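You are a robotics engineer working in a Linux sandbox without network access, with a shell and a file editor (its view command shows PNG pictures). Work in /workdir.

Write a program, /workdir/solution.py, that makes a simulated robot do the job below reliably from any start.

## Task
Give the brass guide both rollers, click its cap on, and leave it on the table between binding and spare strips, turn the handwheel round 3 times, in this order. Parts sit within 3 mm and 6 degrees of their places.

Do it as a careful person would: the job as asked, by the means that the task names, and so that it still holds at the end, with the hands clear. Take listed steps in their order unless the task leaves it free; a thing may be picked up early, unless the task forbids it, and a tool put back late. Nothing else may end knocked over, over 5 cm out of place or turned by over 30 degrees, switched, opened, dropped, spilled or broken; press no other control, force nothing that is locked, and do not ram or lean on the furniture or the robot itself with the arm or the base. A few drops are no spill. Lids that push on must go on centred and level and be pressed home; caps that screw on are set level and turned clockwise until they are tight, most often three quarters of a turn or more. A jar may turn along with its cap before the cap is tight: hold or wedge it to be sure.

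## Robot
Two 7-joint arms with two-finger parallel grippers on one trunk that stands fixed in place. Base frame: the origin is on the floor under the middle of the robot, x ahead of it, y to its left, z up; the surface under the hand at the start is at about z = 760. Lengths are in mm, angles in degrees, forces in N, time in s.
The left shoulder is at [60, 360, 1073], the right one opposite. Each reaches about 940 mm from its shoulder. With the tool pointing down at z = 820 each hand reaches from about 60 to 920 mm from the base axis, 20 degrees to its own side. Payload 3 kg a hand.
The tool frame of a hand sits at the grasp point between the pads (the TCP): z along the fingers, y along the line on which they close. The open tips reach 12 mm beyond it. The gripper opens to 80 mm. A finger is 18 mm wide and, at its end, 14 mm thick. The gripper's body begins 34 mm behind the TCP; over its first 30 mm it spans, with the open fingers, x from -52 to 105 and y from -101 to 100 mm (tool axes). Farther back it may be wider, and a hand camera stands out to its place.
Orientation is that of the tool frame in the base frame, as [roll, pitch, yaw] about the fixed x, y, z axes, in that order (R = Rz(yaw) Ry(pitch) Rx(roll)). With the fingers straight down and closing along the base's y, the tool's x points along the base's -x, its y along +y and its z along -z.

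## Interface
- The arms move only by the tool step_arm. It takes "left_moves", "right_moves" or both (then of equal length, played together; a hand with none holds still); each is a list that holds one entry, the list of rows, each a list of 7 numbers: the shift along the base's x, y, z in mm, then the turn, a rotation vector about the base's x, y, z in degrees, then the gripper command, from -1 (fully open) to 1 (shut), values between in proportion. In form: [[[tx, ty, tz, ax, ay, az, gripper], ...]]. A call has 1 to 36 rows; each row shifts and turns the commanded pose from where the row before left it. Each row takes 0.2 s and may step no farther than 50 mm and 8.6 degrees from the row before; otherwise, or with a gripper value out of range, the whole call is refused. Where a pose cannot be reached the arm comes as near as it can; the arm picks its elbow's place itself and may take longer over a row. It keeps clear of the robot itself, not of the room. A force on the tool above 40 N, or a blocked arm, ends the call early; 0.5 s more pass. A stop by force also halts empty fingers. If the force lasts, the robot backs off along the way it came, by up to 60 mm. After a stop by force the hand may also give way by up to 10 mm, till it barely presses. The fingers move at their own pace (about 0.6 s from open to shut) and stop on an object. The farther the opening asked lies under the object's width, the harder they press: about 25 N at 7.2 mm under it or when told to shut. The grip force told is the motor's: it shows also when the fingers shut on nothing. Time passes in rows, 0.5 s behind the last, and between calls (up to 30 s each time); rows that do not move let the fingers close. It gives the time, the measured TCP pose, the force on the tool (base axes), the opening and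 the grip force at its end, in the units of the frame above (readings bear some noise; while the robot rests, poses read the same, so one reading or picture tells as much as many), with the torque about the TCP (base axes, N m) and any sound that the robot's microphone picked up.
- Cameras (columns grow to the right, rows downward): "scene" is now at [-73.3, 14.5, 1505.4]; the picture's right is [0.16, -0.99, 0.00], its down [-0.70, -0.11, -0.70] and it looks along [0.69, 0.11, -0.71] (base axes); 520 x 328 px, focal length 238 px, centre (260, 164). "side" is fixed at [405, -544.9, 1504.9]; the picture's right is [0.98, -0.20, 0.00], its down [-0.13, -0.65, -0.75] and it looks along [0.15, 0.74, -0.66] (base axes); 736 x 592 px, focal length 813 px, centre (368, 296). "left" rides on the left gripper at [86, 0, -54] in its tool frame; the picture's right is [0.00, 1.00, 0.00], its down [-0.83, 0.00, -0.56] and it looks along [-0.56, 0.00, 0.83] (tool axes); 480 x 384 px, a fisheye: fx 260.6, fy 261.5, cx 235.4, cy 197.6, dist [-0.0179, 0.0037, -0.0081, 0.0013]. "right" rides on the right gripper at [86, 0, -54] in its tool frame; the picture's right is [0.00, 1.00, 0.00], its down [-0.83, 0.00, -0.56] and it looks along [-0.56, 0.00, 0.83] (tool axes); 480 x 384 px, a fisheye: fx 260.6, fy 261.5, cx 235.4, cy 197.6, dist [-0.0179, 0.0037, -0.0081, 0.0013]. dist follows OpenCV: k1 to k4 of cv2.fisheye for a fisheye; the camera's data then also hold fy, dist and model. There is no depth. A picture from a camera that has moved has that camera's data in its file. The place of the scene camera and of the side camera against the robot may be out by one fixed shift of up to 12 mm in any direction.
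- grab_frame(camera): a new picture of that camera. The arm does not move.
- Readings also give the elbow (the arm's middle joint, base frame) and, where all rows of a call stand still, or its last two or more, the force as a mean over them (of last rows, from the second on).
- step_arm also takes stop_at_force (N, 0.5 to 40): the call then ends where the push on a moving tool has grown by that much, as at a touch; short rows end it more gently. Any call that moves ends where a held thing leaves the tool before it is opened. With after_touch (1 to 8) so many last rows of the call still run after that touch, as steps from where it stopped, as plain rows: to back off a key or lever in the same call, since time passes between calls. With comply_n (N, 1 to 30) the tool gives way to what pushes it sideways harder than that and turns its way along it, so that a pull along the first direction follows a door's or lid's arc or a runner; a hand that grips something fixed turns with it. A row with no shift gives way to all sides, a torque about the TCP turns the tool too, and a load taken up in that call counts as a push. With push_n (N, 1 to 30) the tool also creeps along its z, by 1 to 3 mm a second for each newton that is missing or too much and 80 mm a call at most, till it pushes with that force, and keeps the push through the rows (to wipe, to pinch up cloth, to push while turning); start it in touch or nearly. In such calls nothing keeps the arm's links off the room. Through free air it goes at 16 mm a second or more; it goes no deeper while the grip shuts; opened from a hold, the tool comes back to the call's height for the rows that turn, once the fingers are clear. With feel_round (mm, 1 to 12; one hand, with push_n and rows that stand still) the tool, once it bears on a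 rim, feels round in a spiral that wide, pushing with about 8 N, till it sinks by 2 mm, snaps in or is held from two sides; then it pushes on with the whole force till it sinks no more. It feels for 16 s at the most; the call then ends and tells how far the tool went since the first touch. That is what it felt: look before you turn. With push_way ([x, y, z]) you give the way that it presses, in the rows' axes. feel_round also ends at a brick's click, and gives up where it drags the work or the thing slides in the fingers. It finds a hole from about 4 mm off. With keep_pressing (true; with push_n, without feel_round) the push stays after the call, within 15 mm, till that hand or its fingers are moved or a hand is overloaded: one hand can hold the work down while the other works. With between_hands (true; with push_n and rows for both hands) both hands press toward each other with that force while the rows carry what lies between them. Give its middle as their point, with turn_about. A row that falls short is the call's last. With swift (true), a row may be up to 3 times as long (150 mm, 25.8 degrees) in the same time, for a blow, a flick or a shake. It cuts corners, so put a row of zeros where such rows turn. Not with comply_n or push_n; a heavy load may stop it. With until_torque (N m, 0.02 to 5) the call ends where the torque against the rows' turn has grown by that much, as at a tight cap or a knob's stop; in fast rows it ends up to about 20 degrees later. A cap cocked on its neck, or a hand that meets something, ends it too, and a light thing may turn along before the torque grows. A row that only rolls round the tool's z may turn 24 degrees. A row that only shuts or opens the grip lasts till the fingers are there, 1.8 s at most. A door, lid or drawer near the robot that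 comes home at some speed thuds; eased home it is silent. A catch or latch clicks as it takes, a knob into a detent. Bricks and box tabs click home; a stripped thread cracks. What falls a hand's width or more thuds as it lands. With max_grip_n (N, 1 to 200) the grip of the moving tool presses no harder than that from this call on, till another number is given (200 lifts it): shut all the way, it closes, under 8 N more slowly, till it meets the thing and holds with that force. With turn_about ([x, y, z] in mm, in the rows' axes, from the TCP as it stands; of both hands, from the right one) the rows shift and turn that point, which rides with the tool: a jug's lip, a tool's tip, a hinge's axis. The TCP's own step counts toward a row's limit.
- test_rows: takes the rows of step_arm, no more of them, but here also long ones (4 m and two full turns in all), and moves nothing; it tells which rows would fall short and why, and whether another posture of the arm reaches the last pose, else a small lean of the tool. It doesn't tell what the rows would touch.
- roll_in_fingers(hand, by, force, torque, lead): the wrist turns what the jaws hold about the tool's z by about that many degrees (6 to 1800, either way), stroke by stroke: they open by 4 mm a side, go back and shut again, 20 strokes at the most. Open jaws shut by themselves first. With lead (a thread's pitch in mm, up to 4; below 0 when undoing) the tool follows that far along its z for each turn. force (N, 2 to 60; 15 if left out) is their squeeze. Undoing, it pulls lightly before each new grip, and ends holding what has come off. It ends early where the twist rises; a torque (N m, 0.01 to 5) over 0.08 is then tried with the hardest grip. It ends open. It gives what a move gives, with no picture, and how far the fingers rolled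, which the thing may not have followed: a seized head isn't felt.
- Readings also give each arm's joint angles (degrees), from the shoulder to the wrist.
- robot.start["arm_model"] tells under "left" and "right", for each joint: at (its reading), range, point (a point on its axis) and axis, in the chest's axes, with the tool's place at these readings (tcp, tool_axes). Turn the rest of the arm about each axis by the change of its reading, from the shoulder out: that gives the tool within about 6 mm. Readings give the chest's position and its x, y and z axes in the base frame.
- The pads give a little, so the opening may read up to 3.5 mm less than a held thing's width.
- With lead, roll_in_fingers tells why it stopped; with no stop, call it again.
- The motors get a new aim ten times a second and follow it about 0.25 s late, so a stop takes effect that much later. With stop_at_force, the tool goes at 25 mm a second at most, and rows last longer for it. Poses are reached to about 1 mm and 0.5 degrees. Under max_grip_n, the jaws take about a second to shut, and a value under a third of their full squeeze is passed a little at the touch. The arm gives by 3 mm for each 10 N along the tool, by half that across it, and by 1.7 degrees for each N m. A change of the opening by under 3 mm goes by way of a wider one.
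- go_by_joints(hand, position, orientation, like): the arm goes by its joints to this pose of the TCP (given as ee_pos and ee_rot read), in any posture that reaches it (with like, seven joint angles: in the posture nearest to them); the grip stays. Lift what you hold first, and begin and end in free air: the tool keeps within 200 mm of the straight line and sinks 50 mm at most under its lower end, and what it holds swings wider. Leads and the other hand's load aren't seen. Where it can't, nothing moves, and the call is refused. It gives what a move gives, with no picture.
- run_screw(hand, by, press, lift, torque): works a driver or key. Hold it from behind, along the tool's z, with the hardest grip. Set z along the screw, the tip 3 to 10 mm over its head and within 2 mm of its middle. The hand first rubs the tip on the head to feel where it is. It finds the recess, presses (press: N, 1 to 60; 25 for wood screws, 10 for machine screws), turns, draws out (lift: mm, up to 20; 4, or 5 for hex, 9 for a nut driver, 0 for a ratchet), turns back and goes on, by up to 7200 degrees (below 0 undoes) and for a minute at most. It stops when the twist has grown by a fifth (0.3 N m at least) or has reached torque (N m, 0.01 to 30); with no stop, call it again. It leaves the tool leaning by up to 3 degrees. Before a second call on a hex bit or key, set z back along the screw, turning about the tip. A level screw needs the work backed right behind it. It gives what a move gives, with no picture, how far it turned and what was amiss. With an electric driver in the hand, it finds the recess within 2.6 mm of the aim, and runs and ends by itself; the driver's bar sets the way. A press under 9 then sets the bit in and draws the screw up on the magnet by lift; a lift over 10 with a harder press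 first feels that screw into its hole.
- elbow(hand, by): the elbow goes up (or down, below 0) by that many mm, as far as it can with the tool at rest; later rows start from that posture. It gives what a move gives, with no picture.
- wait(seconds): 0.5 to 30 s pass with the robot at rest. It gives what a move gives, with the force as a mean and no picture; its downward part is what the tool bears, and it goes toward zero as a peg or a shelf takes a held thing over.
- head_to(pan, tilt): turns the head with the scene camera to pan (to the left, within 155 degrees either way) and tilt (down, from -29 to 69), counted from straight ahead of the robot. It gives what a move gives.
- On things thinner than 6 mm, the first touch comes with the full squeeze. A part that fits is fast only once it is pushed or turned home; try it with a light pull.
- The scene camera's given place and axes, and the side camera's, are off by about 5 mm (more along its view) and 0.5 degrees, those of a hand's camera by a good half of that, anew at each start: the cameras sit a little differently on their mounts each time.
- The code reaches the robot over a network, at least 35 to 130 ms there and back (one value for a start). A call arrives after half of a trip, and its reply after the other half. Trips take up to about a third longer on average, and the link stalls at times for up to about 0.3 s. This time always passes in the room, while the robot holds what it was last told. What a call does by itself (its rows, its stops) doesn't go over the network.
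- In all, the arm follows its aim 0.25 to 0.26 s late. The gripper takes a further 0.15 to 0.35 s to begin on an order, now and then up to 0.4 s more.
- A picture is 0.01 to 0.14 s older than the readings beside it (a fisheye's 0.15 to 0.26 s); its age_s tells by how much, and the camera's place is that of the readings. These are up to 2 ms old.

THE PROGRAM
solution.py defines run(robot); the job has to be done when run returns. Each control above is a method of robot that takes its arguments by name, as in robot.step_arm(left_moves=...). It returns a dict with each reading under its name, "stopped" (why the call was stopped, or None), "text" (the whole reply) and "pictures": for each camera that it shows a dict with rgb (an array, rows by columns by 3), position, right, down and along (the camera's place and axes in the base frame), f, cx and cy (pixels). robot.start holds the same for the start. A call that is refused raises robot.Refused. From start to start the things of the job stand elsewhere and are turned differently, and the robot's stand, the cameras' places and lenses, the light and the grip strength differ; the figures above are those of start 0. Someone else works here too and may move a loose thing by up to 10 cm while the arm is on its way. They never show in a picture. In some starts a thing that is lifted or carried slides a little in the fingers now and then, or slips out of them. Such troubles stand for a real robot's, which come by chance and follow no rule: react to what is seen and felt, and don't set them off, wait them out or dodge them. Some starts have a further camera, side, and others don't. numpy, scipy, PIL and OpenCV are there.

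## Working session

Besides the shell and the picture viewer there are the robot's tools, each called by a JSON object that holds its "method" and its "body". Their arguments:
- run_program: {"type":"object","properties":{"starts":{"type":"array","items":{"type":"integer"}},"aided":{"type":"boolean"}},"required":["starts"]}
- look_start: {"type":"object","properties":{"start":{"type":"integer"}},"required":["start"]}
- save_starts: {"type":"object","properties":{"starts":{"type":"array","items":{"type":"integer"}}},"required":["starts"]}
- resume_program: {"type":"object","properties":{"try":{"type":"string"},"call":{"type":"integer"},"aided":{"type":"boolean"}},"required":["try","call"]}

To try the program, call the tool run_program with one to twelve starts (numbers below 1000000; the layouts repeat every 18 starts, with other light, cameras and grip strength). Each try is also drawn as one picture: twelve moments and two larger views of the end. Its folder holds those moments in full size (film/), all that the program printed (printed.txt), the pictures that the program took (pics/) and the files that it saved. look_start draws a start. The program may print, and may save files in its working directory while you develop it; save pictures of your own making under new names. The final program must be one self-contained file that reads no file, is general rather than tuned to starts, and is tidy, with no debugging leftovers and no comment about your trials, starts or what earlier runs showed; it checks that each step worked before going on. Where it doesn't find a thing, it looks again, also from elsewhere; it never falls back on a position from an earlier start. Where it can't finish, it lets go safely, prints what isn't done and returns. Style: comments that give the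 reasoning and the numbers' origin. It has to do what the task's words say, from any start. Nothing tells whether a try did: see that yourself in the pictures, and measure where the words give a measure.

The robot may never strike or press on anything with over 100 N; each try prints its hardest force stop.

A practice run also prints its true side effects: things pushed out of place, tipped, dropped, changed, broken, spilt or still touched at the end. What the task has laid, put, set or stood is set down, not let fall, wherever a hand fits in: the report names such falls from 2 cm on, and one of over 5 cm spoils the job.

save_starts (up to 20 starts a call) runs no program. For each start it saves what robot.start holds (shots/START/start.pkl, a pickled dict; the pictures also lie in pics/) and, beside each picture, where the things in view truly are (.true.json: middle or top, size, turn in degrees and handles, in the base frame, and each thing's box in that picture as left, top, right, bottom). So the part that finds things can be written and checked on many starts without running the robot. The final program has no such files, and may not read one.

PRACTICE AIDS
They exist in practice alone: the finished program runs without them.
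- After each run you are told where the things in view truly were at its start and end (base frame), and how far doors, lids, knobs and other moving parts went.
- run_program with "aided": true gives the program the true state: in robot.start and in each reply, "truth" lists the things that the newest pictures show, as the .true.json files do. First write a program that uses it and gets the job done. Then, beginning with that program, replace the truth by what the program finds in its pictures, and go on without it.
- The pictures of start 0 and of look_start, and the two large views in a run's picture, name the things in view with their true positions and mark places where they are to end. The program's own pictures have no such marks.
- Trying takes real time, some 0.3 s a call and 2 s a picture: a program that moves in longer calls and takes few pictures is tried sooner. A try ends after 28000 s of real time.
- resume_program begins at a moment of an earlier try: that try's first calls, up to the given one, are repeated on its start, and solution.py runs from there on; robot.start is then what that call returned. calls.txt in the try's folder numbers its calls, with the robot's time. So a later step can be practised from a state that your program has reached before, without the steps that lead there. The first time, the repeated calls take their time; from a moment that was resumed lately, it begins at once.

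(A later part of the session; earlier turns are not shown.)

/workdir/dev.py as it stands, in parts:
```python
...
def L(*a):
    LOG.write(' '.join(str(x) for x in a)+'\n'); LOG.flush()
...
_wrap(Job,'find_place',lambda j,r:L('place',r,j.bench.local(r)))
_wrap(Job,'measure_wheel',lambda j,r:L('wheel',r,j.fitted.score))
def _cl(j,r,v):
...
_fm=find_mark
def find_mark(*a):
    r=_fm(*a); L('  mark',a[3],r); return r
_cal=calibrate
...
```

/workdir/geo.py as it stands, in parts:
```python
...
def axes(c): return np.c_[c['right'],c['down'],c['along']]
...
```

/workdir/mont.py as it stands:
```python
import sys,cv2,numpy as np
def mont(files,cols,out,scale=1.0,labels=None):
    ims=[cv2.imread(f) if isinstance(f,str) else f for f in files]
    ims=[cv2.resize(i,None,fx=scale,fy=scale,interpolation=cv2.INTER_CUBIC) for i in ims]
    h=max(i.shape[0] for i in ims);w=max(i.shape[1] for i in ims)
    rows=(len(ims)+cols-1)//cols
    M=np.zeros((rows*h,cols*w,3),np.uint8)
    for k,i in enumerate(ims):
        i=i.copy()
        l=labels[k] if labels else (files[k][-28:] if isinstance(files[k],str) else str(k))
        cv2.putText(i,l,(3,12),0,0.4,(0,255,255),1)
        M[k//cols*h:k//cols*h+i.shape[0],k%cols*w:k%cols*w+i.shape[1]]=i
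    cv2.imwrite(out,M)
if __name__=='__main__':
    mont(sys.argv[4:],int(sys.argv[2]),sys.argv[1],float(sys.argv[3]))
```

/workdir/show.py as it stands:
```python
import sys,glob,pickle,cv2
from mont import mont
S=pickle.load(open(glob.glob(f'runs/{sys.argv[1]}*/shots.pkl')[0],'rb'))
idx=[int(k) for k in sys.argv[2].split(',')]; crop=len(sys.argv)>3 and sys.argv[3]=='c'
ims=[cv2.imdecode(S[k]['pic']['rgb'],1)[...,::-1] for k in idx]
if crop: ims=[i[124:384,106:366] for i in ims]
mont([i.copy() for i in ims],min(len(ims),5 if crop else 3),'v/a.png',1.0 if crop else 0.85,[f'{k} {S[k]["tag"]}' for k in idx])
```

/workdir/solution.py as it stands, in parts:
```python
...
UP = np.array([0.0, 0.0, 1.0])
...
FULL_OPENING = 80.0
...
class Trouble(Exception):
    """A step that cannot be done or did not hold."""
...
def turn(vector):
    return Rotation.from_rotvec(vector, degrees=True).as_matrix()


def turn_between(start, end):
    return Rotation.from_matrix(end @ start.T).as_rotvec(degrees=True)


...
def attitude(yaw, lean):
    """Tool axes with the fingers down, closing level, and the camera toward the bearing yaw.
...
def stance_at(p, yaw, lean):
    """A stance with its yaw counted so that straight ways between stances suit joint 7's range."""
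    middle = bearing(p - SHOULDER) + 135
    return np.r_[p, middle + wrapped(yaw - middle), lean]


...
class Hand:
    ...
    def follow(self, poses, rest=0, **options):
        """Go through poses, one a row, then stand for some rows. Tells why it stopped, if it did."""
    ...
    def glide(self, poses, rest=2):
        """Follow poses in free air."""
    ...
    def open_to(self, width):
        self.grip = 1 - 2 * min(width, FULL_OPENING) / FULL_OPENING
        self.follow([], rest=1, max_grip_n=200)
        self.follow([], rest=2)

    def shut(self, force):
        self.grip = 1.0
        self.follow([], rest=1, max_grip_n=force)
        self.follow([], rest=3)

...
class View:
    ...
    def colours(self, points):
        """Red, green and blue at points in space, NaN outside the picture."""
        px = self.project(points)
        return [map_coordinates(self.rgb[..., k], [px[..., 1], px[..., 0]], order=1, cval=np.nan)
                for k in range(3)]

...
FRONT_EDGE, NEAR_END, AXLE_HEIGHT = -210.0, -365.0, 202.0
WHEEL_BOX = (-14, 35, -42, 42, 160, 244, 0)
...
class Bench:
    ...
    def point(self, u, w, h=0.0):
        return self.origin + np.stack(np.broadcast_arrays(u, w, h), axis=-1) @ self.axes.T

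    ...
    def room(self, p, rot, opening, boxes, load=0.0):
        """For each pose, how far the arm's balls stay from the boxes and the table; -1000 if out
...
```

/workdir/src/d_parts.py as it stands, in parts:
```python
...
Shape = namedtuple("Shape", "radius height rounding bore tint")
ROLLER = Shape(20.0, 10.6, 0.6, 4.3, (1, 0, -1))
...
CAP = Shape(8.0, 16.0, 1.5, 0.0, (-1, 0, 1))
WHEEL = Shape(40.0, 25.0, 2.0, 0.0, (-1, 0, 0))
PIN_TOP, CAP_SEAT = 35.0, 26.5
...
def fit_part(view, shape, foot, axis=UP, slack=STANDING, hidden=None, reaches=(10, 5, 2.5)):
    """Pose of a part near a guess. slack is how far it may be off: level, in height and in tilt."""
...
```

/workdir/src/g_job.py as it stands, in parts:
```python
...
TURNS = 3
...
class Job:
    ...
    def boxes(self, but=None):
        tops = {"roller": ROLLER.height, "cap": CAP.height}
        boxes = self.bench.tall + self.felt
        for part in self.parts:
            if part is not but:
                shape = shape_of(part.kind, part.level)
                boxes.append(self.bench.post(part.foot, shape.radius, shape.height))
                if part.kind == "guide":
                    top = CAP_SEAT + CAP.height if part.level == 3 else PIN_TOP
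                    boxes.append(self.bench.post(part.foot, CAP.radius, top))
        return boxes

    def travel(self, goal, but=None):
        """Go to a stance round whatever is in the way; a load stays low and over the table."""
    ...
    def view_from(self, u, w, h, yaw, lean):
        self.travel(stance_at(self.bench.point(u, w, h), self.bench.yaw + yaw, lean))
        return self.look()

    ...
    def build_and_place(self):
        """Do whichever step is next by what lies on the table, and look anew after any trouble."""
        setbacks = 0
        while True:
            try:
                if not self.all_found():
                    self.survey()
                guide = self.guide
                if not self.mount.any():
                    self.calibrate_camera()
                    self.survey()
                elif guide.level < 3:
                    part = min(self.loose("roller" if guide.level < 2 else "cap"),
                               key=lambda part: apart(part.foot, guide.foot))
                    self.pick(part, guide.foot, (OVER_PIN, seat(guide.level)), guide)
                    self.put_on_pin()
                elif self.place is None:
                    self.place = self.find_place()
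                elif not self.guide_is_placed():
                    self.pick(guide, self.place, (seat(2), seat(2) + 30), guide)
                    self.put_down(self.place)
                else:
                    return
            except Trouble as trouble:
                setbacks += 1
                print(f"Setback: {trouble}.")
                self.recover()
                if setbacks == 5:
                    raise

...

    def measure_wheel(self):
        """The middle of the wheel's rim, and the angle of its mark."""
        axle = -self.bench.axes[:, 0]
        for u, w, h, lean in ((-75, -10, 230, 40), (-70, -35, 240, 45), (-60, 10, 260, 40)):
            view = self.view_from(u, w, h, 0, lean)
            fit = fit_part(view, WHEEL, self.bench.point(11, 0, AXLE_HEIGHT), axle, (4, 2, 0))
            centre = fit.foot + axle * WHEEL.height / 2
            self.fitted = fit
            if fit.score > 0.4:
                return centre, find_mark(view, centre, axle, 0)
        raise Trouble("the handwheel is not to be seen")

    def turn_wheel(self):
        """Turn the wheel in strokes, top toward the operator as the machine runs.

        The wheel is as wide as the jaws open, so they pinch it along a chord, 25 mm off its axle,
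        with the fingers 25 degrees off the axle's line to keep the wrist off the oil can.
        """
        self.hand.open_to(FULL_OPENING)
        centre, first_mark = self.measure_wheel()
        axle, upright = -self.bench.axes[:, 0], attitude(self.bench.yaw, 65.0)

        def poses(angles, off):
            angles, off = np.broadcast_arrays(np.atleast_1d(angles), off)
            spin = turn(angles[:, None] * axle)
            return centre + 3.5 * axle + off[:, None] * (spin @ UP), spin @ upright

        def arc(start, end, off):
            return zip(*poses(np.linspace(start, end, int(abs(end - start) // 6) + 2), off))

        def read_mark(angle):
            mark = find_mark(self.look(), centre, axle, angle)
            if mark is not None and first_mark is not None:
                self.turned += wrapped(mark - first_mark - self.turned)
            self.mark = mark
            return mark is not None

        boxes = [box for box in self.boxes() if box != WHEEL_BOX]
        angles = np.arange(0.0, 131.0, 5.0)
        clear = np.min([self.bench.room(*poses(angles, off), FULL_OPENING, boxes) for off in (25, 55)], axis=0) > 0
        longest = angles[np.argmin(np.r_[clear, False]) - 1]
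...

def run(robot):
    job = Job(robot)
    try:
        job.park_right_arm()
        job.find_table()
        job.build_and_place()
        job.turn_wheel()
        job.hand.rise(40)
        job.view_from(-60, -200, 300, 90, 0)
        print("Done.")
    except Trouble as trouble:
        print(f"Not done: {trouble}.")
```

```bash
cd /workdir && python3 - <<'E'
import re
p='src/d_parts.py'; s=open(p).read()
s=s.replace("WHEEL = Shape(40.0, 25.0, 2.0, 0.0, (-1, 0, 0))","WHEEL = Shape(40.0, 25.0, 4.0, 0.0, (-1, 0, 0))")
open(p,'w').write(s)
p='src/f_find.py'; s=open(p).read()
s=s[:s.index('def find_mark')]+'''def find_wheel(views, bench):
    """The middle of the handwheel's rim; None if its outline is in none of the views."""
    axle, back = -bench.axes[:, 0], bench.point(11, 0, AXLE_HEIGHT)
    # The wheel's back does not show against the dark pulley, and glints blur a third of the rest.
    fits = [fit_part(view, WHEEL, back, axle, (5, 0, 0), lambda _, p: (p - back) @ axle < 9) for view in views]
    feet = [fit.foot for fit in fits if fit.score > 0.4]
    return np.mean(feet, axis=0) + axle * WHEEL.height / 2 if feet else None


def find_mark(views, centre, axle):
    """The angle of the wheel's white mark, from the top toward the operator; None beyond 45.

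    The mark is an even bar, 5 degrees wide and 16 mm long, that is 0.9 of white brighter than
    the rim. Glints on the flutes fade along their length and shift from view to view, so the
    darkest spot across the rim in any of the views keeps the mark alone.
    """
    angles = np.arange(-51, 51.1, 0.5)
    rim = centre + WHEEL.radius * turn(angles[:, None] * axle) @ UP
    points = rim[:, None] + np.linspace(-5, 5, 7)[:, None] * axle
    light = np.nan_to_num([view.colours(points)[1] for view in views]).min(axis=(0, 2))
    bar = gaussian_filter1d(light[12:-12] - np.maximum(light[:-24], light[24:]), 2)
    return angles[12 + bar.argmax()] if bar.max() > 0.3 else None
'''
open(p,'w').write(s)
p='src/g_job.py'; s=open(p).read()
a=s.index('    def measure_wheel'); b=s.index('def run(robot)')
s=s[:a]+'''    def measure_wheel(self):
        """The middle of the wheel's rim and the angle of its mark, seen from above its face."""
        views = [self.view_from(-72, w, 235, 0, 42) for w in (10, -30)]
        centre = find_wheel(views, self.bench)
        if centre is None:
            views.append(self.view_from(-60, -10, 260, 0, 40))
            centre = find_wheel(views[-1:], self.bench)
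        if centre is None:
            raise Trouble("the handwheel is not to be seen")
        return centre, find_mark(views, centre, -self.bench.axes[:, 0])

    def stroke_wheel(self, centre, angle):
        """Turn the wheel by an angle in strokes, top toward the operator as the machine runs.

        The wheel is as wide as the jaws open, so they pinch it along a chord, 25 mm off its axle,
        with the fingers 25 degrees off the axle's line to keep the wrist off the oil can.
        """
        axle, upright = -self.bench.axes[:, 0], attitude(self.bench.yaw, 65.0)

        def poses(angles, off):
            angles, off = np.broadcast_arrays(np.atleast_1d(angles), off)
            spin = turn(angles[:, None] * axle)
            return centre + 3.5 * axle + off[:, None] * (spin @ UP), spin @ upright

        def arc(start, end, off):
            return zip(*poses(np.linspace(start, end, int(abs(end - start) // 6) + 2), off))

        boxes = [box for box in self.boxes() if box != WHEEL_BOX]
        angles = np.arange(0.0, 131.0, 5.0)
        clear = np.min([self.bench.room(*poses(angles, off), FULL_OPENING, boxes) for off in (25, 55)], axis=0) > 0
        if not clear[:10].all():
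            raise Trouble("the hand has no room at the handwheel")
        strokes = int(np.ceil(angle / angles[np.argmin(np.r_[clear, False]) - 1]))
        self.travel(stance_at(poses(0.0, 70)[0][0], self.bench.yaw, 65.0))
        self.hand.glide(zip(*poses(0.0, [62, 55])))
        for _ in range(strokes):
            self.hand.follow(zip(*poses(0.0, np.arange(52, 24, -3))), rest=1, stop_at_force=5)
            self.hand.shut(15)
            start = self.hand.rotation
            # The pads stand 75 mm apart on the chord; under 60 they have missed the wheel.
            if self.hand.width > 60:
                self.hand.follow(arc(0.0, angle / strokes, 25), rest=1)
            reached = turn_between(start, self.hand.rotation) @ axle
            self.turned += reached
            self.hand.open_to(FULL_OPENING)
            self.hand.glide([*zip(*poses(reached, [35, 45, 55])), *arc(reached, 0.0, 55)])
        self.hand.glide(zip(*poses(0.0, [62, 70])))

    def turn_wheel(self):
        """Turn the wheel lap by lap, counting by the hand and correcting by the mark."""
        self.hand.open_to(FULL_OPENING)
        centre, zero = self.measure_wheel()
        for lap in range(1, TURNS + 1):
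            # The wheel lags the hand by about 9 degrees a lap; the aim is to end 9 past the lap.
            ahead = 360 * lap + 18 - self.turned
            for _ in range(8):
                self.stroke_wheel(centre, ahead)
                mark = self.measure_wheel()[1]
                if zero is not None and mark is None:
                    ahead = 70.0        # less than the 90 degrees in which the mark can be seen
                    continue
                if zero is not None:
                    # The wheel can slip behind the hand, but it cannot run ahead of it.
                    self.turned -= (self.turned + 30 - mark + zero) % 360 - 30
                if self.turned > 360 * lap + (3 if lap == TURNS else -20):
                    break
                ahead = 360 * lap + 12 - self.turned
            else:
                raise Trouble("the handwheel does not follow the hand")


'''+s[b:]
s=s.replace('''        tops = {"roller": ROLLER.height, "cap": CAP.height}\n''','')
s=s.replace("if setbacks == 5:","if setbacks == 8:")
open(p,'w').write(s)
p='dev.py'; s=open(p).read()
s=s.replace("L('wheel',r,j.fitted.score)","L('wheel',r,j.turned)").replace("L('  mark',a[3],r)","L('  mark',r)")
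open(p,'w').write(s)
E
cat src/*.py dev.py > solution.py
head -50 runs/012_start0/log.txt; python3 show.py 012 9,10,11; grep -n "" runs/012_start0/calls.txt | sed -n '100,135p' | cut -c1-110
```

```text
[0 t6]table [704.07 -15.28 760.  ] 45.0154921995837 17
 travel [ -60. -200.  170.] [135.02 -12.  ] [ 13.   7.  17. 138.   2.  25. -17.]
[1 t10]survey cap0[619.93 -72.12]s1.00 guide0[646.08 113.48]s0.95 roller0[499.41   5.54]s0.93 roller0[552.15  56.66]s0.93
 travel [-130. -159.  150.] [135.02   0.  ] [ 21.  16.  18. 124.  -8.  40.  -1.]
[2 t14] travel [-130. -159.   62.] [75.02  0.  ] [ 14.  28.  23. 123. -21.  32. -52.]
[3 t18] travel [-130. -159.   62.] [135.02   0.  ] [ 26.  27.  12. 124. -11.  30.   1.]
[4 t23] travel [-130. -159.   62.] [195.02   0.  ] [ 38.  26.   1. 124.  -1.  30.  54.]
[5 t28] travel [-130. -159.   62.] [240.02   0.  ] [ 47.  26.  -7. 124.   6.  30.  94.]
[6 t32] travel [-130. -159.   70.] [135.02  30.  ] [ 29.  40.  12.  96. -10.  75.   1.]
[7 t38]  calib 19 (array([-0.02, -2.46, -0.69, -0.31, -0.47,  0.05]), np.float64(0.5665499660895083)) 3.2327669609999994
mount [-0.02 -2.46 -0.69 -0.31 -0.47  0.05] [700.47 -19.66 760.  ] 44.76299601074732 [-281.23 -281.23  -29.36  -29.36  171.    188.     12.  ]
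 travel [ -60. -200.  170.] [134.76 -12.  ] [ 15.   6.  16. 138.   3.  24. -17.]
[8 t46] travel [ 100. -200.  170.] [134.76 -12.  ] [  5.  15.  11. 125.   6.  30. -36.]
[9 t49]survey cap0[616.77 -74.03]s1.00 roller0[496.32   5.3 ]s0.97 roller0[549.09  56.1 ]s0.97 guide0[643.06 112.11]s0.95
 travel [ -54. -160.   55.] [194.76 -12.  ] [ 47.  28. -14. 127.  -9.  18.  58.]
[10 t56]  !! sight the roller is not where it was
 travel [ -60. -200.  170.] [134.76 -12.  ] [ 23.   7.   8. 138.   5.  24. -19.]
[11 t62]survey cap0[617.04 -73.62]s1.00 guide0[643.38 112.26]s0.95 roller0[496.98   5.31]s0.93 roller0[587.97  95.72]s0.93
 travel [   1. -161.   55.] [194.76 -12.  ] [ 41.  29. -13. 124.  -6.  18.  50.]
[12 t68]  sight roller0[587.9   95.84]s0.95 moved [-0.07  0.12]
[13 t70]  sight roller0[588.2  95.9]s0.95 moved [0.3  0.06]
  sink True [ 0.6  -0.    5.09] z 773.7 [ 0.  -0.5  0.2]
  shut 38.1 [-0.01  0.1   0.15]
[14 t77]  load roller off [ 0.32 -0.37 -0.64] tilt [-0.06 -0.34  0.01] s0.89 w 38.1 F [-0.01  0.1   0.15]
[15 t79]  load roller off [-0.16 -0.34 -0.38] tilt [-0.1  -0.09  0.02] s1.00 w 38.1 F [ 0.2  -0.35 -0.27]
 travel [  52. -134.   60.] [134.76 -12.  ] [  6.  34.  16. 117. -11.  20. -17.]
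[16 t82]  load roller off [ 0.28  0.2  -0.46] tilt [-0.17  0.09  0.04] s1.00 w 38.1 F [-0.12 -0.31 -0.03]
  sight guide0[642.93 113.19]s0.93 moved [-0.45  0.93]
[17 t84]  load roller off [ 0.33  0.14 -0.61] tilt [-0.15 -0.01  0.03] s1.00 w 38.1 F [-0.06  0.05  0.3 ]
  sight guide0[643.03 112.5 ]s0.93 moved [ 0.1  -0.69]
  sink True [0.3  0.27 2.  ] z 779.4 [0.5 0.3 0.7]
[18 t97]  sight guide1[643.48 113.15]s0.90 moved [0.45 0.65]
 travel [-127. -161.   55.] [ 89.76 -12.  ] [  2.  31.  33. 128. -18.  19. -43.]
[19 t103]  sight roller0[497.45   5.04]s0.98 moved [ 0.47 -0.28]
[20 t104]  sight roller0[497.74   4.66]s0.98 moved [ 0.29 -0.38]
  sink True [0.66 1.34 5.29] z 773.9 [-0.3  1.3 -0.3]
  shut 39.3 [ 0.08 -0.04  0.03]
[21 t112]  load roller off [ 0.17  0.96 -0.56] tilt [-0.2   0.17  0.04] s0.98 w 39.3 F [ 0.08 -0.04  0.03]
[22 t114]  load roller off [ 0.47  0.77 -0.75] tilt [-0.31  0.1   0.07] s1.00 w 39.3 F [-0.05  0.1   0.17]
 travel [  53. -135.   59.] [134.76 -12.  ] [  6.  34.  16. 117. -11.  19. -17.]
[23 t118]  load roller off [ 0.32  0.37 -0.67] tilt [-0.07 -0.07  0.01] s1.00 w 39.3 F [0.41 0.19 0.17]
  sight guide1[643.32 113.21]s0.95 moved [-0.16  0.07]
[24 t119]  load roller off [ 0.11  0.17 -0.43] tilt [-0.06 -0.13  0.01] s1.00 w 39.3 F [ 0.03  0.59 -0.17]
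  sight guide1[643.14 113.04]s0.93 moved [-0.18 -0.17]
  sink True [ 0.16 -2.04 13.6 ] z 800.1 [-0.7  0.3 -0.6]
  sink False [-0.54  0.46  2.3 ] z 788.8 [-0.2  0.1  2.8]
[25 t131]  sight guide2[642.65 113.51]s0.93 moved [-0.49  0.47]
 travel [-97. -20.  55.] [179.76 -12.  ] [44. 43. -5. 97. -8. 30. 46.]
[26 t137]  sight cap0[617.41 -73.49]s0.95 moved [0.37 0.12]
[27 t139]  sight cap0[617.67 -73.27]s0.88 moved [0.26 0.22]
100:100 166.1 s step_arm
101:101 167.1 s step_arm
102:102 168.8 s step_arm
103:103 168.8 s grab_frame
104:104 172.0 s step_arm
105:105 172.0 s grab_frame
106:106 173.2 s step_arm
107:107 174.2 s step_arm
108:108 177.3 s step_arm
109:109 177.4 s grab_frame
110:110 178.6 s step_arm
111:111 178.7 s grab_frame
112:112 182.8 s step_arm
113:113 183.9 s step_arm
114:114 185.0 s step_arm
115:115 186.2 s step_arm
116:116 186.2 s grab_frame
117:117 187.9 s step_arm
118:118 187.9 s grab_frame
119:119 193.5 s step_arm
120:120 193.5 s grab_frame
121:121 197.5 s step_arm
122:122 198.6 s step_arm
123:123 199.6 s step_arm
124:124 201.3 s step_arm
125:125 201.3 s grab_frame
126:126 203.0 s step_arm
127:127 203.9 s step_arm
128:128 209.6 s step_arm
129:129 212.3 s step_arm
130:130 212.4 s grab_frame
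131:131 214.1 s step_arm
132:132 214.1 s grab_frame
133:133 216.3 s step_arm
134:134 217.7 s step_arm
135:135 220.5 s step_arm
```

View /workdir/v/a.png

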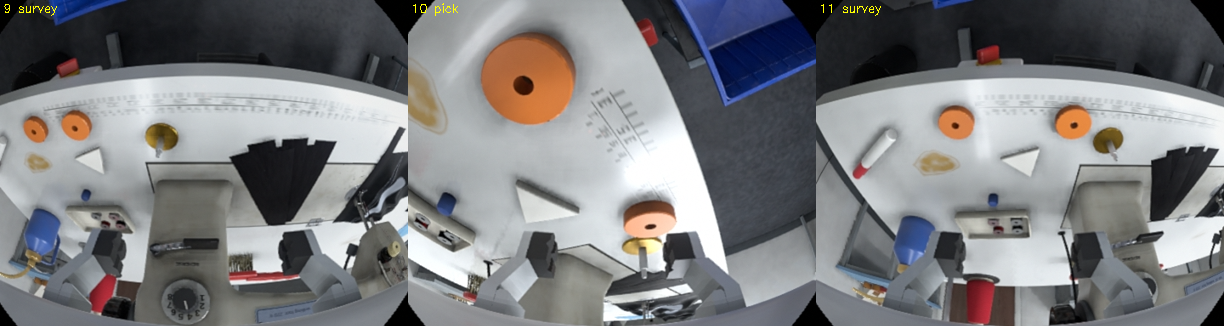

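{"method": "run_program", "body": {"starts": [100,101,102,103,104,105]}}

```text
start 100: the program ran to its end; ended at 472 s after 245 calls; force stops 0; side effects: none; picture: runs/013_start100/film.png
truly, at the start (base frame, mm): table between binding and spare strips top [820.0, 368.0, 760.0], turned -135.0 degrees; brass guide middle [546.0, 113.0, 777.0], turned -123.0 degrees; guide roller middle [486.0, 70.0, 765.0], turned -97.0 degrees; guide roller middle [443.0, 20.0, 765.0], turned 40.0 degrees; guide cap middle [506.0, -16.0, 768.0], turned -126.0 degrees; handwheel middle [663.0, 20.0, 962.0], turned to 0.0 degrees (shut 0.0, open 360.0); bobbin winder latch middle [717.0, 37.0, 1020.0], turned to -35.0 degrees (shut -35.0, open 10.0); speed dial middle [674.0, 88.0, 1037.0], turned to 0.0 degrees (shut -90.0, open 90.0); bobbin winder spindle middle [736.0, 63.0, 1014.0], turned to 0.0 degrees (shut 0.0, open 360.0); red thread cone middle [725.0, -251.0, 890.0], turned -135.0 degrees; stitch length dial middle [678.0, 121.0, 928.0], turned to -15.0 degrees (shut -105.0, open 105.0); oil can middle [516.0, -219.0, 853.0], turned -35.0 degrees; needle lamp switch middle [800.0, 165.0, 1015.0], turned to -40.0 degrees (shut -40.0, open 40.0); reverse lever middle [673.0, 122.0, 868.0], turned to -0.0 degrees (shut 0.0, open 25.0); empty bobbin middle [624.0, -86.0, 768.0], turned -135.0 degrees; red bobbin middle [653.0, -107.0, 768.0], turned -135.0 degrees
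truly, at the end (base frame, mm): table between binding and spare strips top [820.0, 368.0, 760.0], turned -135.0 degrees; brass guide middle [818.0, 367.0, 777.0], turned 178.0 degrees; guide roller middle [817.0, 367.0, 769.0], turned -112.0 degrees; guide roller middle [817.0, 367.0, 780.0], turned -19.0 degrees; guide cap middle [818.0, 367.0, 795.0], turned 175.0 degrees; handwheel middle [663.0, 20.0, 962.0], turned to 1092.8 degrees (shut 0.0, open 360.0); speed dial middle [674.0, 88.0, 1037.0], turned to 0.0 degrees (shut -90.0, open 90.0); stitch length dial middle [678.0, 121.0, 928.0], turned to -15.0 degrees (shut -105.0, open 105.0); bobbin winder latch middle [717.0, 37.0, 1020.0], turned to -35.0 degrees (shut -35.0, open 10.0); reverse lever middle [673.0, 122.0, 868.0], turned to -0.0 degrees (shut 0.0, open 25.0); white tailor's chalk middle [564.0, 47.0, 763.0], turned -115.0 degrees; needle lamp switch middle [800.0, 165.0, 1015.0], turned to -40.0 degrees (shut -40.0, open 40.0); marker pen middle [395.0, -86.0, 769.0], turned 169.0 degrees; white bobbin middle [649.0, -55.0, 768.0], turned -135.0 degrees; power switch middle [451.0, 94.0, 682.0], turned to 40.0 degrees (shut -40.0, open 40.0); empty bobbin middle [624.0, -86.0, 768.0], turned -135.0 degrees
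truly, parts that move: handwheel turns from 0 (shut) to 360 (open) degrees: 0 at the start, -0.1 to 1092.8 on the way, 1092.8 at the end; bobbin winder latch turns from -35 (shut) to 10 (open) degrees: -35 at the start, -35 to -35 on the way, -35 at the end; speed dial turns from -90 (shut) to 90 (open) degrees: 0 at the start, 0 to 0 on the way, 0 at the end; bobbin winder spindle turns from 0 (shut) to 360 (open) degrees: 0 at the start, 0 to 0 on the way, 0 at the end; stitch length dial turns from -105 (shut) to 105 (open) degrees: -15 at the start, -15 to -15 on the way, -15 at the end; needle lamp switch turns from -40 (shut) to 40 (open) degrees: -40 at the start, -40 to -40 on the way, -40 at the end; reverse lever turns from 0 (shut) to 25 (open) degrees: -0 at the start, -0 to -0 on the way, -0 at the end; upper tension knob turns from -150 (shut) to 150 (open) degrees: 0 at the start, 0 to 0 on the way, 0 at the end
Setback: the pictures for checking the camera disagree.
Setback: the guide is no longer in the fingers as it was taken.
Done.

start 101: the program ran to its end; ended at 268 s after 116 calls; force stops 0; side effects: none; picture: runs/013_start101/film.png
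truly, at the start (base frame, mm): table between binding and spare strips top [856.0, 333.0, 760.0], turned -135.0 degrees; brass guide middle [671.0, 139.0, 777.0], turned -39.0 degrees; guide roller middle [581.0, -83.0, 765.0], turned -132.0 degrees; guide roller middle [493.0, -49.0, 765.0], turned -136.0 degrees; guide cap middle [519.0, 8.0, 768.0], turned -126.0 degrees; handwheel middle [698.0, -16.0, 962.0], turned to 0.0 degrees (shut 0.0, open 360.0); speed dial middle [710.0, 53.0, 1037.0], turned to 0.0 degrees (shut -90.0, open 90.0); stitch button middle [758.0, 93.0, 1025.0], slid to -0.0 (shut 0.0, open 3.0); counter reset button middle [740.0, 75.0, 1025.0], slid to -0.0 (shut 0.0, open 3.0); bobbin winder latch middle [752.0, 1.0, 1020.0], turned to -35.0 degrees (shut -35.0, open 10.0); needle lamp switch middle [836.0, 129.0, 1015.0], turned to -40.0 degrees (shut -40.0, open 40.0); oil can middle [551.0, -254.0, 853.0], turned -35.0 degrees; bobbin winder spindle middle [771.0, 28.0, 1014.0], turned to 0.0 degrees (shut 0.0, open 360.0); stitch length dial middle [713.0, 86.0, 928.0], turned to -15.0 degrees (shut -105.0, open 105.0); marker pen middle [430.0, -122.0, 769.0], turned 169.0 degrees; marker cap middle [423.0, -172.0, 768.0], turned 169.0 degrees
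truly, at the end (base frame, mm): table between binding and spare strips top [856.0, 333.0, 760.0], turned -135.0 degrees; brass guide middle [671.0, 139.0, 777.0], turned -39.0 degrees; guide roller middle [581.0, -83.0, 765.0], turned -132.0 degrees; guide roller middle [496.0, -120.0, 765.0], turned -139.0 degrees; guide cap middle [519.0, 8.0, 768.0], turned -126.0 degrees; handwheel middle [698.0, -16.0, 962.0], turned to 0.0 degrees (shut 0.0, open 360.0); empty bobbin middle [659.0, -121.0, 768.0], turned -135.0 degrees; white tailor's chalk middle [600.0, 12.0, 763.0], turned -115.0 degrees; white bobbin middle [684.0, -90.0, 768.0], turned -135.0 degrees; bobbin tray middle [672.0, -134.0, 768.0], turned -129.0 degrees; red bobbin middle [689.0, -143.0, 768.0], turned -135.0 degrees; black bobbin middle [710.0, -113.0, 768.0], turned -135.0 degrees; marker pen middle [430.0, -122.0, 769.0], turned 169.0 degrees; oil can middle [551.0, -254.0, 853.0], turned -35.0 degrees; marker cap middle [423.0, -172.0, 768.0], turned 169.0 degrees; reverse lever middle [708.0, 87.0, 868.0], turned to -0.0 degrees (shut 0.0, open 25.0)
truly, parts that move: handwheel turns from 0 (shut) to 360 (open) degrees: 0 at the start, 0 to 0 on the way, 0 at the end; speed dial turns from -90 (shut) to 90 (open) degrees: 0 at the start, 0 to 0 on the way, 0 at the end; stitch button slides from 0 (shut) to 3 (open) mm: -0 at the start, -0 to -0 on the way, -0 at the end; counter reset button slides from 0 (shut) to 3 (open) mm: -0 at the start, -0 to -0 on the way, -0 at the end; bobbin winder latch turns from -35 (shut) to 10 (open) degrees: -35 at the start, -35 to -35 on the way, -35 at the end; needle lamp switch turns from -40 (shut) to 40 (open) degrees: -40 at the start, -40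 to -40 on the way, -40 at the end; bobbin winder spindle turns from 0 (shut) to 360 (open) degrees: 0 at the start, 0 to 0 on the way, 0 at the end; stitch length dial turns from -105 (shut) to 105 (open) degrees: -15 at the start, -15 to -15 on the way, -15 at the end
Setback: the camera could not be checked.
Setback: the camera could not be checked.
Setback: the camera could not be checked.
Setback: the pictures for checking the camera disagree.
Setback: the pictures for checking the camera disagree.
Setback: the pictures for checking the camera disagree.
Setback: the camera could not be checked.
Setback: the camera could not be checked.
Not done: the camera could not be checked.

start 102: the program ran to its end; ended at 506 s after 223 calls; force stops 0; side effects: none; picture: runs/013_start102/film.png
truly, at the start (base frame, mm): table between binding and spare strips top [820.0, 297.0, 760.0], turned -135.0 degrees; brass guide middle [617.0, 122.0, 777.0], turned -120.0 degrees; guide roller middle [484.0, 5.0, 765.0], turned -131.0 degrees; guide roller middle [447.0, -71.0, 765.0], turned -146.0 degrees; guide cap middle [553.0, -92.0, 768.0], turned -139.0 degrees; handwheel middle [663.0, -51.0, 962.0], turned to 0.0 degrees (shut 0.0, open 360.0); speed dial middle [674.0, 17.0, 1037.0], turned to 0.0 degrees (shut -90.0, open 90.0); bobbin winder spindle middle [736.0, -8.0, 1014.0], turned to 0.0 degrees (shut 0.0, open 360.0); counter reset button middle [704.0, 40.0, 1025.0], slid to -0.0 (shut 0.0, open 3.0); red thread cone middle [725.0, -322.0, 890.0], turned -135.0 degrees; oil can middle [516.0, -290.0, 853.0], turned -35.0 degrees; stitch button middle [723.0, 58.0, 1025.0], slid to -0.0 (shut 0.0, open 3.0); stitch length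 dial middle [678.0, 51.0, 928.0], turned to -15.0 degrees (shut -105.0, open 105.0); upper tension knob middle [881.0, 250.0, 1010.0], turned to 0.0 degrees (shut -150.0, open 150.0); needle lamp switch middle [800.0, 94.0, 1015.0], turned to -40.0 degrees (shut -40.0, open 40.0); empty bobbin middle [624.0, -157.0, 768.0], turned -135.0 degrees
truly, at the end (base frame, mm): table between binding and spare strips top [820.0, 297.0, 760.0], turned -135.0 degrees; brass guide middle [617.0, 122.0, 777.0], turned -120.0 degrees; guide roller middle [484.0, 5.0, 765.0], turned -131.0 degrees; guide roller middle [447.0, -71.0, 765.0], turned -146.0 degrees; guide cap middle [553.0, -92.0, 768.0], turned -139.0 degrees; handwheel middle [663.0, -51.0, 962.0], turned to 0.0 degrees (shut 0.0, open 360.0); white tailor's chalk middle [565.0, -24.0, 763.0], turned -115.0 degrees; power switch middle [451.0, 23.0, 682.0], turned to 40.0 degrees (shut -40.0, open 40.0); marker pen middle [395.0, -157.0, 769.0], turned 169.0 degrees; reverse lever middle [673.0, 52.0, 868.0], turned to -0.0 degrees (shut 0.0, open 25.0); stitch length dial middle [678.0, 51.0, 928.0], turned to -15.0 degrees (shut -105.0, open 105.0); white bobbin middle [649.0, -126.0, 768.0], turned -135.0 degrees; empty bobbin middle [624.0, -157.0, 768.0], turned -135.0 degrees; bobbin tray middle [636.0, -170.0, 768.0], turned -129.0 degrees; marker cap middle [387.0, -207.0, 768.0], turned 169.0 degrees; black bobbin middle [675.0, -148.0, 768.0], turned -135.0 degrees
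truly, parts that move: handwheel turns from 0 (shut) to 360 (open) degrees: 0 at the start, 0 to 0 on the way, 0 at the end; speed dial turns from -90 (shut) to 90 (open) degrees: 0 at the start, 0 to 0 on the way, 0 at the end; bobbin winder spindle turns from 0 (shut) to 360 (open) degrees: 0 at the start, 0 to 0 on the way, 0 at the end; counter reset button slides from 0 (shut) to 3 (open) mm: -0 at the start, -0 to -0 on the way, -0 at the end; stitch button slides from 0 (shut) to 3 (open) mm: -0 at the start, -0 to -0 on the way, -0 at the end; stitch length dial turns from -105 (shut) to 105 (open) degrees: -15 at the start, -15 to -15 on the way, -15 at the end; upper tension knob turns from -150 (shut) to 150 (open) degrees: 0 at the start, 0 to 0 on the way, 0 at the end; needle lamp switch turns from -40 (shut) to 40 (open) degrees: -40 at the start, -40 to -40 on the way, -40 at the end
Setback: the camera could not be checked.
Setback: not all parts of the guide are to be seen.
Setback: the camera could not be checked.
Setback: the camera could not be checked.
Setback: the camera could not be checked.
Setback: the camera could not be checked.
Setback: the camera could not be checked.
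Setback: the camera could not be checked.
Not done: the camera could not be checked.

start 103: the program ran to its end; ended at 563 s after 275 calls; force stops 0; side effects: none; picture: runs/013_start103/film.png
truly, at the start (base frame, mm): table between binding and spare strips top [820.0, 368.0, 760.0], turned -135.0 degrees; brass guide middle [637.0, 184.0, 777.0], turned -122.0 degrees; guide roller middle [513.0, 95.0, 765.0], turned -129.0 degrees; guide roller middle [469.0, 42.0, 765.0], turned -143.0 degrees; guide cap middle [516.0, -14.0, 768.0], turned -39.0 degrees; handwheel middle [663.0, 20.0, 962.0], turned to 0.0 degrees (shut 0.0, open 360.0); speed dial middle [674.0, 88.0, 1037.0], turned to 0.0 degrees (shut -90.0, open 90.0); stitch button middle [723.0, 129.0, 1025.0], slid to -0.0 (shut 0.0, open 3.0); bobbin winder latch middle [717.0, 37.0, 1020.0], turned to -35.0 degrees (shut -35.0, open 10.0); stitch length dial middle [678.0, 121.0, 928.0], turned to -15.0 degrees (shut -105.0, open 105.0); bobbin winder spindle middle [736.0, 63.0, 1014.0], turned to 0.0 degrees (shut 0.0, open 360.0); needle lamp switch middle [800.0, 165.0, 1015.0], turned to -40.0 degrees (shut -40.0, open 40.0); red thread cone middle [725.0, -251.0, 890.0], turned -135.0 degrees; oil can middle [516.0, -219.0, 853.0], turned -35.0 degrees; reverse lever middle [673.0, 122.0, 868.0], turned to -0.0 degrees (shut 0.0, open 25.0); upper tension knob middle [881.0, 320.0, 1010.0], turned to 0.0 degrees (shut -150.0, open 150.0)
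truly, at the end (base frame, mm): table between binding and spare strips top [820.0, 368.0, 760.0], turned -135.0 degrees; brass guide middle [818.0, 365.0, 777.0], turned -123.0 degrees; guide roller middle [818.0, 365.0, 769.0], turned -65.0 degrees; guide roller middle [819.0, 365.0, 780.0], turned -99.0 degrees; guide cap middle [818.0, 365.0, 795.0], turned -11.0 degrees; handwheel middle [663.0, 20.0, 962.0], turned to 1090.1 degrees (shut 0.0, open 360.0); speed dial middle [674.0, 88.0, 1037.0], turned to 0.0 degrees (shut -90.0, open 90.0); stitch length dial middle [678.0, 121.0, 928.0], turned to -15.0 degrees (shut -105.0, open 105.0); bobbin winder latch middle [717.0, 37.0, 1020.0], turned to -35.0 degrees (shut -35.0, open 10.0); bobbin winder spindle middle [736.0, 63.0, 1014.0], turned to 0.0 degrees (shut 0.0, open 360.0); reverse lever middle [673.0, 122.0, 868.0], turned to -0.0 degrees (shut 0.0, open 25.0); white tailor's chalk middle [564.0, 47.0, 763.0], turned -115.0 degrees; needle lamp switch middle [800.0, 165.0, 1015.0], turned to -40.0 degrees (shut -40.0, open 40.0); marker pen middle [395.0, -86.0, 769.0], turned 169.0 degrees; white bobbin middle [649.0, -55.0, 768.0], turned -135.0 degrees; power switch middle [451.0, 94.0, 682.0], turned to 40.0 degrees (shut -40.0, open 40.0)
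truly, parts that move: handwheel turns from 0 (shut) to 360 (open) degrees: 0 at the start, -0.1 to 1090.1 on the way, 1090.1 at the end; speed dial turns from -90 (shut) to 90 (open) degrees: 0 at the start, 0 to 0 on the way, 0 at the end; stitch button slides from 0 (shut) to 3 (open) mm: -0 at the start, -0 to -0 on the way, -0 at the end; bobbin winder latch turns from -35 (shut) to 10 (open) degrees: -35 at the start, -35 to -35 on the way, -35 at the end; stitch length dial turns from -105 (shut) to 105 (open) degrees: -15 at the start, -15 to -15 on the way, -15 at the end; bobbin winder spindle turns from 0 (shut) to 360 (open) degrees: 0 at the start, 0 to 0 on the way, 0 at the end; needle lamp switch turns from -40 (shut) to 40 (open) degrees: -40 at the start, -40 to -40 on the way, -40 at the end; reverse lever turns from 0 (shut) to 25 (open) degrees: -0 at the start, -0 to -0 on the way, -0 at the end
Setback: the pictures for checking the camera disagree.
Setback: the pictures for checking the camera disagree.
Setback: the pictures for checking the camera disagree.
Setback: the pictures for checking the camera disagree.
Done.

start 104: the program ran to its end; ended at 443 s after 222 calls; force stops 0; side effects: none; picture: runs/013_start104/film.png
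truly, at the start (base frame, mm): table between binding and spare strips top [820.0, 368.0, 760.0], turned -135.0 degrees; brass guide middle [576.0, 143.0, 777.0], turned -160.0 degrees; guide roller middle [502.0, 93.0, 765.0], turned -136.0 degrees; guide roller middle [443.0, 9.0, 765.0], turned -108.0 degrees; guide cap middle [610.0, 2.0, 768.0], turned -156.0 degrees; handwheel middle [663.0, 20.0, 962.0], turned to 0.0 degrees (shut 0.0, open 360.0); stitch button middle [723.0, 129.0, 1025.0], slid to -0.0 (shut 0.0, open 3.0); counter reset button middle [704.0, 110.0, 1025.0], slid to -0.0 (shut 0.0, open 3.0); speed dial middle [674.0, 88.0, 1037.0], turned to 0.0 degrees (shut -90.0, open 90.0); needle lamp switch middle [800.0, 165.0, 1015.0], turned to -40.0 degrees (shut -40.0, open 40.0); bobbin winder latch middle [717.0, 37.0, 1020.0], turned to -35.0 degrees (shut -35.0, open 10.0); upper tension knob middle [881.0, 320.0, 1010.0], turned to 0.0 degrees (shut -150.0, open 150.0); stitch length dial middle [678.0, 121.0, 928.0], turned to -15.0 degrees (shut -105.0, open 105.0); oil can middle [516.0, -219.0, 853.0], turned -35.0 degrees; bobbin winder spindle middle [736.0, 63.0, 1014.0], turned to 0.0 degrees (shut 0.0, open 360.0); red thread cone middle [725.0, -251.0, 890.0], turned -135.0 degrees
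truly, at the end (base frame, mm): table between binding and spare strips top [820.0, 368.0, 760.0], turned -135.0 degrees; brass guide middle [816.0, 371.0, 777.0], turned -145.0 degrees; guide roller middle [816.0, 370.0, 769.0], turned -152.0 degrees; guide roller middle [816.0, 370.0, 780.0], turned -93.0 degrees; guide cap middle [816.0, 371.0, 795.0], turned -113.0 degrees; handwheel middle [663.0, 20.0, 962.0], turned to 1090.1 degrees (shut 0.0, open 360.0); speed dial middle [674.0, 88.0, 1037.0], turned to 0.0 degrees (shut -90.0, open 90.0); stitch length dial middle [678.0, 121.0, 928.0], turned to -15.0 degrees (shut -105.0, open 105.0); bobbin winder latch middle [717.0, 37.0, 1020.0], turned to -35.0 degrees (shut -35.0, open 10.0); reverse lever middle [673.0, 122.0, 868.0], turned to -0.0 degrees (shut 0.0, open 25.0); white tailor's chalk middle [564.0, 47.0, 763.0], turned -115.0 degrees; needle lamp switch middle [800.0, 165.0, 1015.0], turned to -40.0 degrees (shut -40.0, open 40.0); marker pen middle [395.0, -86.0, 769.0], turned 169.0 degrees; white bobbin middle [649.0, -55.0, 768.0], turned -135.0 degrees; power switch middle [451.0, 94.0, 682.0], turned to 40.0 degrees (shut -40.0, open 40.0); empty bobbin middle [624.0, -86.0, 768.0], turned -135.0 degrees
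truly, parts that move: handwheel turns from 0 (shut) to 360 (open) degrees: 0 at the start, -0.3 to 1090.1 on the way, 1090.1 at the end; stitch button slides from 0 (shut) to 3 (open) mm: -0 at the start, -0 to -0 on the way, -0 at the end; counter reset button slides from 0 (shut) to 3 (open) mm: -0 at the start, -0 to -0 on the way, -0 at the end; speed dial turns from -90 (shut) to 90 (open) degrees: 0 at the start, 0 to 0 on the way, 0 at the end; needle lamp switch turns from -40 (shut) to 40 (open) degrees: -40 at the start, -40 to -40 on the way, -40 at the end; bobbin winder latch turns from -35 (shut) to 10 (open) degrees: -35 at the start, -35 to -35 on the way, -35 at the end; upper tension knob turns from -150 (shut) to 150 (open) degrees: 0 at the start, 0 to 0 on the way, 0 at the end; stitch length dial turns from -105 (shut) to 105 (open) degrees: -15 at the start, -15 to -15 on the way, -15 at the end
Setback: the pictures for checking the camera disagree.
Setback: the cap is not on the guide.
Done.

start 105: the program ran to its end; ended at 407 s after 212 calls; force stops 0; side effects: none; picture: runs/013_start105/film.png
truly, at the start (base frame, mm): table between binding and spare strips top [856.0, 403.0, 760.0], turned -135.0 degrees; brass guide middle [649.0, 216.0, 777.0], turned -150.0 degrees; guide roller middle [559.0, 140.0, 765.0], turned -141.0 degrees; guide roller middle [489.0, 57.0, 765.0], turned -120.0 degrees; guide cap middle [585.0, -27.0, 768.0], turned -151.0 degrees; handwheel middle [698.0, 55.0, 962.0], turned to 0.0 degrees (shut 0.0, open 360.0); speed dial middle [710.0, 124.0, 1037.0], turned to 0.0 degrees (shut -90.0, open 90.0); bobbin winder latch middle [752.0, 72.0, 1020.0], turned to -35.0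 degrees (shut -35.0, open 10.0); stitch length dial middle [713.0, 157.0, 928.0], turned to -15.0 degrees (shut -105.0, open 105.0); bobbin winder spindle middle [771.0, 98.0, 1014.0], turned to 0.0 degrees (shut 0.0, open 360.0); needle lamp switch middle [836.0, 200.0, 1015.0], turned to -40.0 degrees (shut -40.0, open 40.0); reverse lever middle [708.0, 158.0, 868.0], turned to -0.0 degrees (shut 0.0, open 25.0); oil can middle [551.0, -184.0, 853.0], turned -35.0 degrees; marker pen middle [430.0, -51.0, 769.0], turned 169.0 degrees; marker cap middle [423.0, -101.0, 768.0], turned 169.0 degrees; red thread cone middle [760.0, -216.0, 890.0], turned -135.0 degrees
truly, at the end (base frame, mm): table between binding and spare strips top [856.0, 403.0, 760.0], turned -135.0 degrees; brass guide middle [853.0, 404.0, 777.0], turned -151.0 degrees; guide roller middle [853.0, 404.0, 769.0], turned -141.0 degrees; guide roller middle [853.0, 404.0, 780.0], turned -120.0 degrees; guide cap middle [853.0, 404.0, 795.0], turned -151.0 degrees; handwheel middle [698.0, 55.0, 962.0], turned to 1089.8 degrees (shut 0.0, open 360.0); speed dial middle [710.0, 124.0, 1037.0], turned to 0.0 degrees (shut -90.0, open 90.0); stitch length dial middle [713.0, 157.0, 928.0], turned to -15.0 degrees (shut -105.0, open 105.0); bobbin winder latch middle [752.0, 72.0, 1020.0], turned to -35.0 degrees (shut -35.0, open 10.0); bobbin winder spindle middle [771.0, 98.0, 1014.0], turned to 0.0 degrees (shut 0.0, open 360.0); reverse lever middle [708.0, 158.0, 868.0], turned to -0.0 degrees (shut 0.0, open 25.0); white tailor's chalk middle [600.0, 82.0, 763.0], turned -115.0 degrees; needle lamp switch middle [836.0, 200.0, 1015.0], turned to -40.0 degrees (shut -40.0, open 40.0); marker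 pen middle [430.0, -51.0, 769.0], turned 169.0 degrees; white bobbin middle [684.0, -20.0, 768.0], turned -135.0 degrees; power switch middle [486.0, 129.0, 682.0], turned to 40.0 degrees (shut -40.0, open 40.0)
truly, parts that move: handwheel turns from 0 (shut) to 360 (open) degrees: 0 at the start, 0 to 1089.8 on the way, 1089.8 at the end; speed dial turns from -90 (shut) to 90 (open) degrees: 0 at the start, 0 to 0 on the way, 0 at the end; bobbin winder latch turns from -35 (shut) to 10 (open) degrees: -35 at the start, -35 to -35 on the way, -35 at the end; stitch length dial turns from -105 (shut) to 105 (open) degrees: -15 at the start, -15 to -15 on the way, -15 at the end; bobbin winder spindle turns from 0 (shut) to 360 (open) degrees: 0 at the start, 0 to 0 on the way, 0 at the end; needle lamp switch turns from -40 (shut) to 40 (open) degrees: -40 at the start, -40 to -40 on the way, -40 at the end; reverse lever turns from 0 (shut) to 25 (open) degrees: -0 at the start, -0 to -0 on the way, -0 at the end; counter reset button slides from 0 (shut) to 3 (open) mm: -0 at the start, -0 to -0 on the way, -0 at the end
Done.
```

```bash
cd /workdir; for n in 100 101 102 103 104 105; do echo == $n; grep -E "calib|^mount|table|survey" runs/013_start$n/log.txt | sed 's/.*\]survey/survey/' | cut -c1-170 | head -9; done; python3 show.py 013_start102 1,2,3,4,5,6,7,8,9
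```

```text
== 100
[0 t6]table [665.88  15.55 760.  ] 44.838951709806075 17
survey cap0[504.93 -15.92]s1.00 guide0[545.28 112.08]s0.95 roller0[442.91  19.15]s0.95 roller0[485.81  69.22]s0.95
[7 t38]  calib 20 (array([-1.11,  0.36, -2.08, -0.01,  0.31, -0.07]), np.float64(1.2809979434231196)) 4.348648704999999
  !! calibrate_camera the pictures for checking the camera disagree
survey cap0[505.03 -15.62]s1.00 guide0[545.33 112.23]s0.95 roller0[443.05  19.3 ]s0.95 roller0[485.97  69.36]s0.95
[14 t74]  calib 20 (array([-1.03,  0.37, -2.55,  0.02,  0.23,  0.04]), np.float64(0.9619709307742055)) 3.4489925969999966
mount [-1.03  0.37 -2.55  0.02  0.23  0.04] [665.2   16.71 760.  ] 44.92335970132161 [-281.37 -281.37  -31.94  -31.94  171.    188.     12.  ]
survey roller0[485.64  69.37]s0.97 guide0[545.61 112.67]s0.95 cap0[505.23 -16.41]s0.95 roller0[442.34  18.92]s0.93
survey guide3[547.27 109.05]s0.86
== 101
[0 t5]table [695.27 -20.03 760.  ] 44.836609281151375 17
survey roller0[578.76 -86.46]s1.00 cap0[515.66   6.47]s1.00 roller0[489.49 -51.8 ]s0.97 guide0[672.04 138.64]s0.95
[7 t38]  !! calibrate_camera the camera could not be checked
survey roller0[ 491.56 -123.51]s1.00 cap0[515.84   6.55]s1.00 guide0[672.37 138.83]s0.95 roller0[578.99 -86.47]s0.95
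  !! calibrate_camera the camera could not be checked
survey roller0[579.05 -86.58]s1.00 cap0[515.84   6.32]s1.00 guide0[672.31 138.79]s0.95 roller0[ 491.54 -123.71]s0.95
  !! calibrate_camera the camera could not be checked
survey roller0[578.73 -86.13]s1.00 roller0[ 491.47 -123.45]s1.00 cap0[515.63   6.49]s1.00 guide0[671.68 138.86]s0.98
  calib 12 (array([ 2.12, -1.45,  4.38, -0.3 ,  0.02, -0.  ]), np.float64(1.6603761045929826)) 2.539347139
== 102
[0 t6][1 t8][2 t10]table [674.37 -44.85 760.  ] 45.560901319516425 17
survey guide0[615.29 122.08]s1.00 cap0[554.47 -84.62]s1.00 roller0[452.51 -66.06]s0.80 roller0[490.55   7.9 ]s0.82
[16 t77]  !! calibrate_camera the camera could not be checked
[24 t115]  !! survey not all parts of the guide are to be seen
survey guide0[615.04 121.88]s1.00 cap0[554.33 -84.44]s1.00 roller0[452.46 -65.94]s0.83 roller0[487.27   7.76]s0.78
[38 t182]  !! calibrate_camera the camera could not be checked
survey guide0[615.11 122.18]s1.00 cap0[554.47 -84.52]s1.00 roller0[452.36 -65.98]s0.85 roller0[490.32   7.87]s0.88
[52 t248]  !! calibrate_camera the camera could not be checked
survey cap0[552.62 -90.12]s1.00 roller0[450.19 -71.76]s0.77 guide0[623.69 126.27]s0.95 roller0[490.4    8.38]s0.77
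== 103
[0 t5][1 t8][2 t10]table [660.19   8.53 760.  ] 45.119673949528455 17
survey cap0[514.03 -19.99]s1.00 guide0[637.01 181.14]s0.95 roller0[511.7   90.78]s0.95 roller0[466.82  36.96]s0.93
[9 t43]  calib 22 (array([ 1.79, -1.03,  2.07,  0.2 ,  0.49,  0.28]), np.float64(1.3913802196944483)) 4.195638275
  !! calibrate_camera the pictures for checking the camera disagree
survey cap0[513.77 -19.65]s1.00 guide0[636.53 181.44]s0.95 roller0[511.37  91.1 ]s0.95 roller0[466.51  37.35]s0.95
[16 t81]  calib 21 (array([ 1.78, -1.19,  2.68,  0.12,  0.43,  0.33]), np.float64(1.5817794530205567)) 3.7220309630000017
  !! calibrate_camera the pictures for checking the camera disagree
survey roller0[466.99  36.96]s1.00 cap0[514.17 -19.84]s1.00 guide0[637.07 181.24]s0.98 roller0[511.84  90.81]s0.95
[23 t118]  calib 22 (array([ 1.95, -1.21,  2.38,  0.14,  0.37,  0.36]), np.float64(1.5314084896734967)) 3.956307687000006
== 104
[0 t6]table [664.26  12.25 760.  ] 45.04510564004253 17
survey cap0[614.34  -3.36]s1.00 roller0[504.34  89.65]s0.97 guide0[578.05 140.26]s0.95 roller0[443.26   3.02]s0.95
  calib 17 (array([-0.29, -3.03,  0.98, -0.01,  0.3 ,  0.03]), np.float64(1.4721053646618083)) 3.226942328
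  !! calibrate_camera the pictures for checking the camera disagree
survey cap0[613.91  -3.05]s1.00 guide0[577.69 140.37]s0.95 roller0[503.91  89.85]s0.95 roller0[442.86   3.13]s0.93
  calib 17 (array([-0.34, -2.62,  1.12,  0.1 ,  0.33,  0.02]), np.float64(0.6907565294604411)) 3.1043208900000003
mount [-0.34 -2.62  1.12  0.1   0.33  0.02] [665.72  17.61 760.  ] 45.201420970840786 [-285.35 -285.35  -32.49  -32.49  171.    188.     12.  ]
survey guide0[575.05 142.85]s1.00 cap0[610.33   1.86]s1.00 roller0[502.16  92.8 ]s0.95 roller0[442.31   7.68]s0.90
survey guide3[575.77 141.82]s0.83
== 105
[0 t6]table [700.69  51.71 760.  ] 44.978930239561755 17
survey cap0[585.68 -29.74]s1.00 guide0[650.99 214.59]s0.95 roller0[561.04 138.45]s0.92 roller0[489.5   54.73]s0.92
[7 t38]  calib 14 (array([ 0.1 , -2.52, -1.22, -0.24,  0.04,  0.01]), np.float64(0.7158377935440152)) 2.3411950710000013
mount [ 0.1  -2.52 -1.22 -0.24  0.04  0.01] [700.43  52.45 760.  ] 44.98430664338432 [-296.01 -296.01  -30.28  -30.28  171.    188.     12.  ]
survey cap0[584.6  -27.84]s1.00 guide0[649.33 216.36]s0.98 roller0[488.24  56.98]s0.93 roller0[559.62 140.46]s0.90
```

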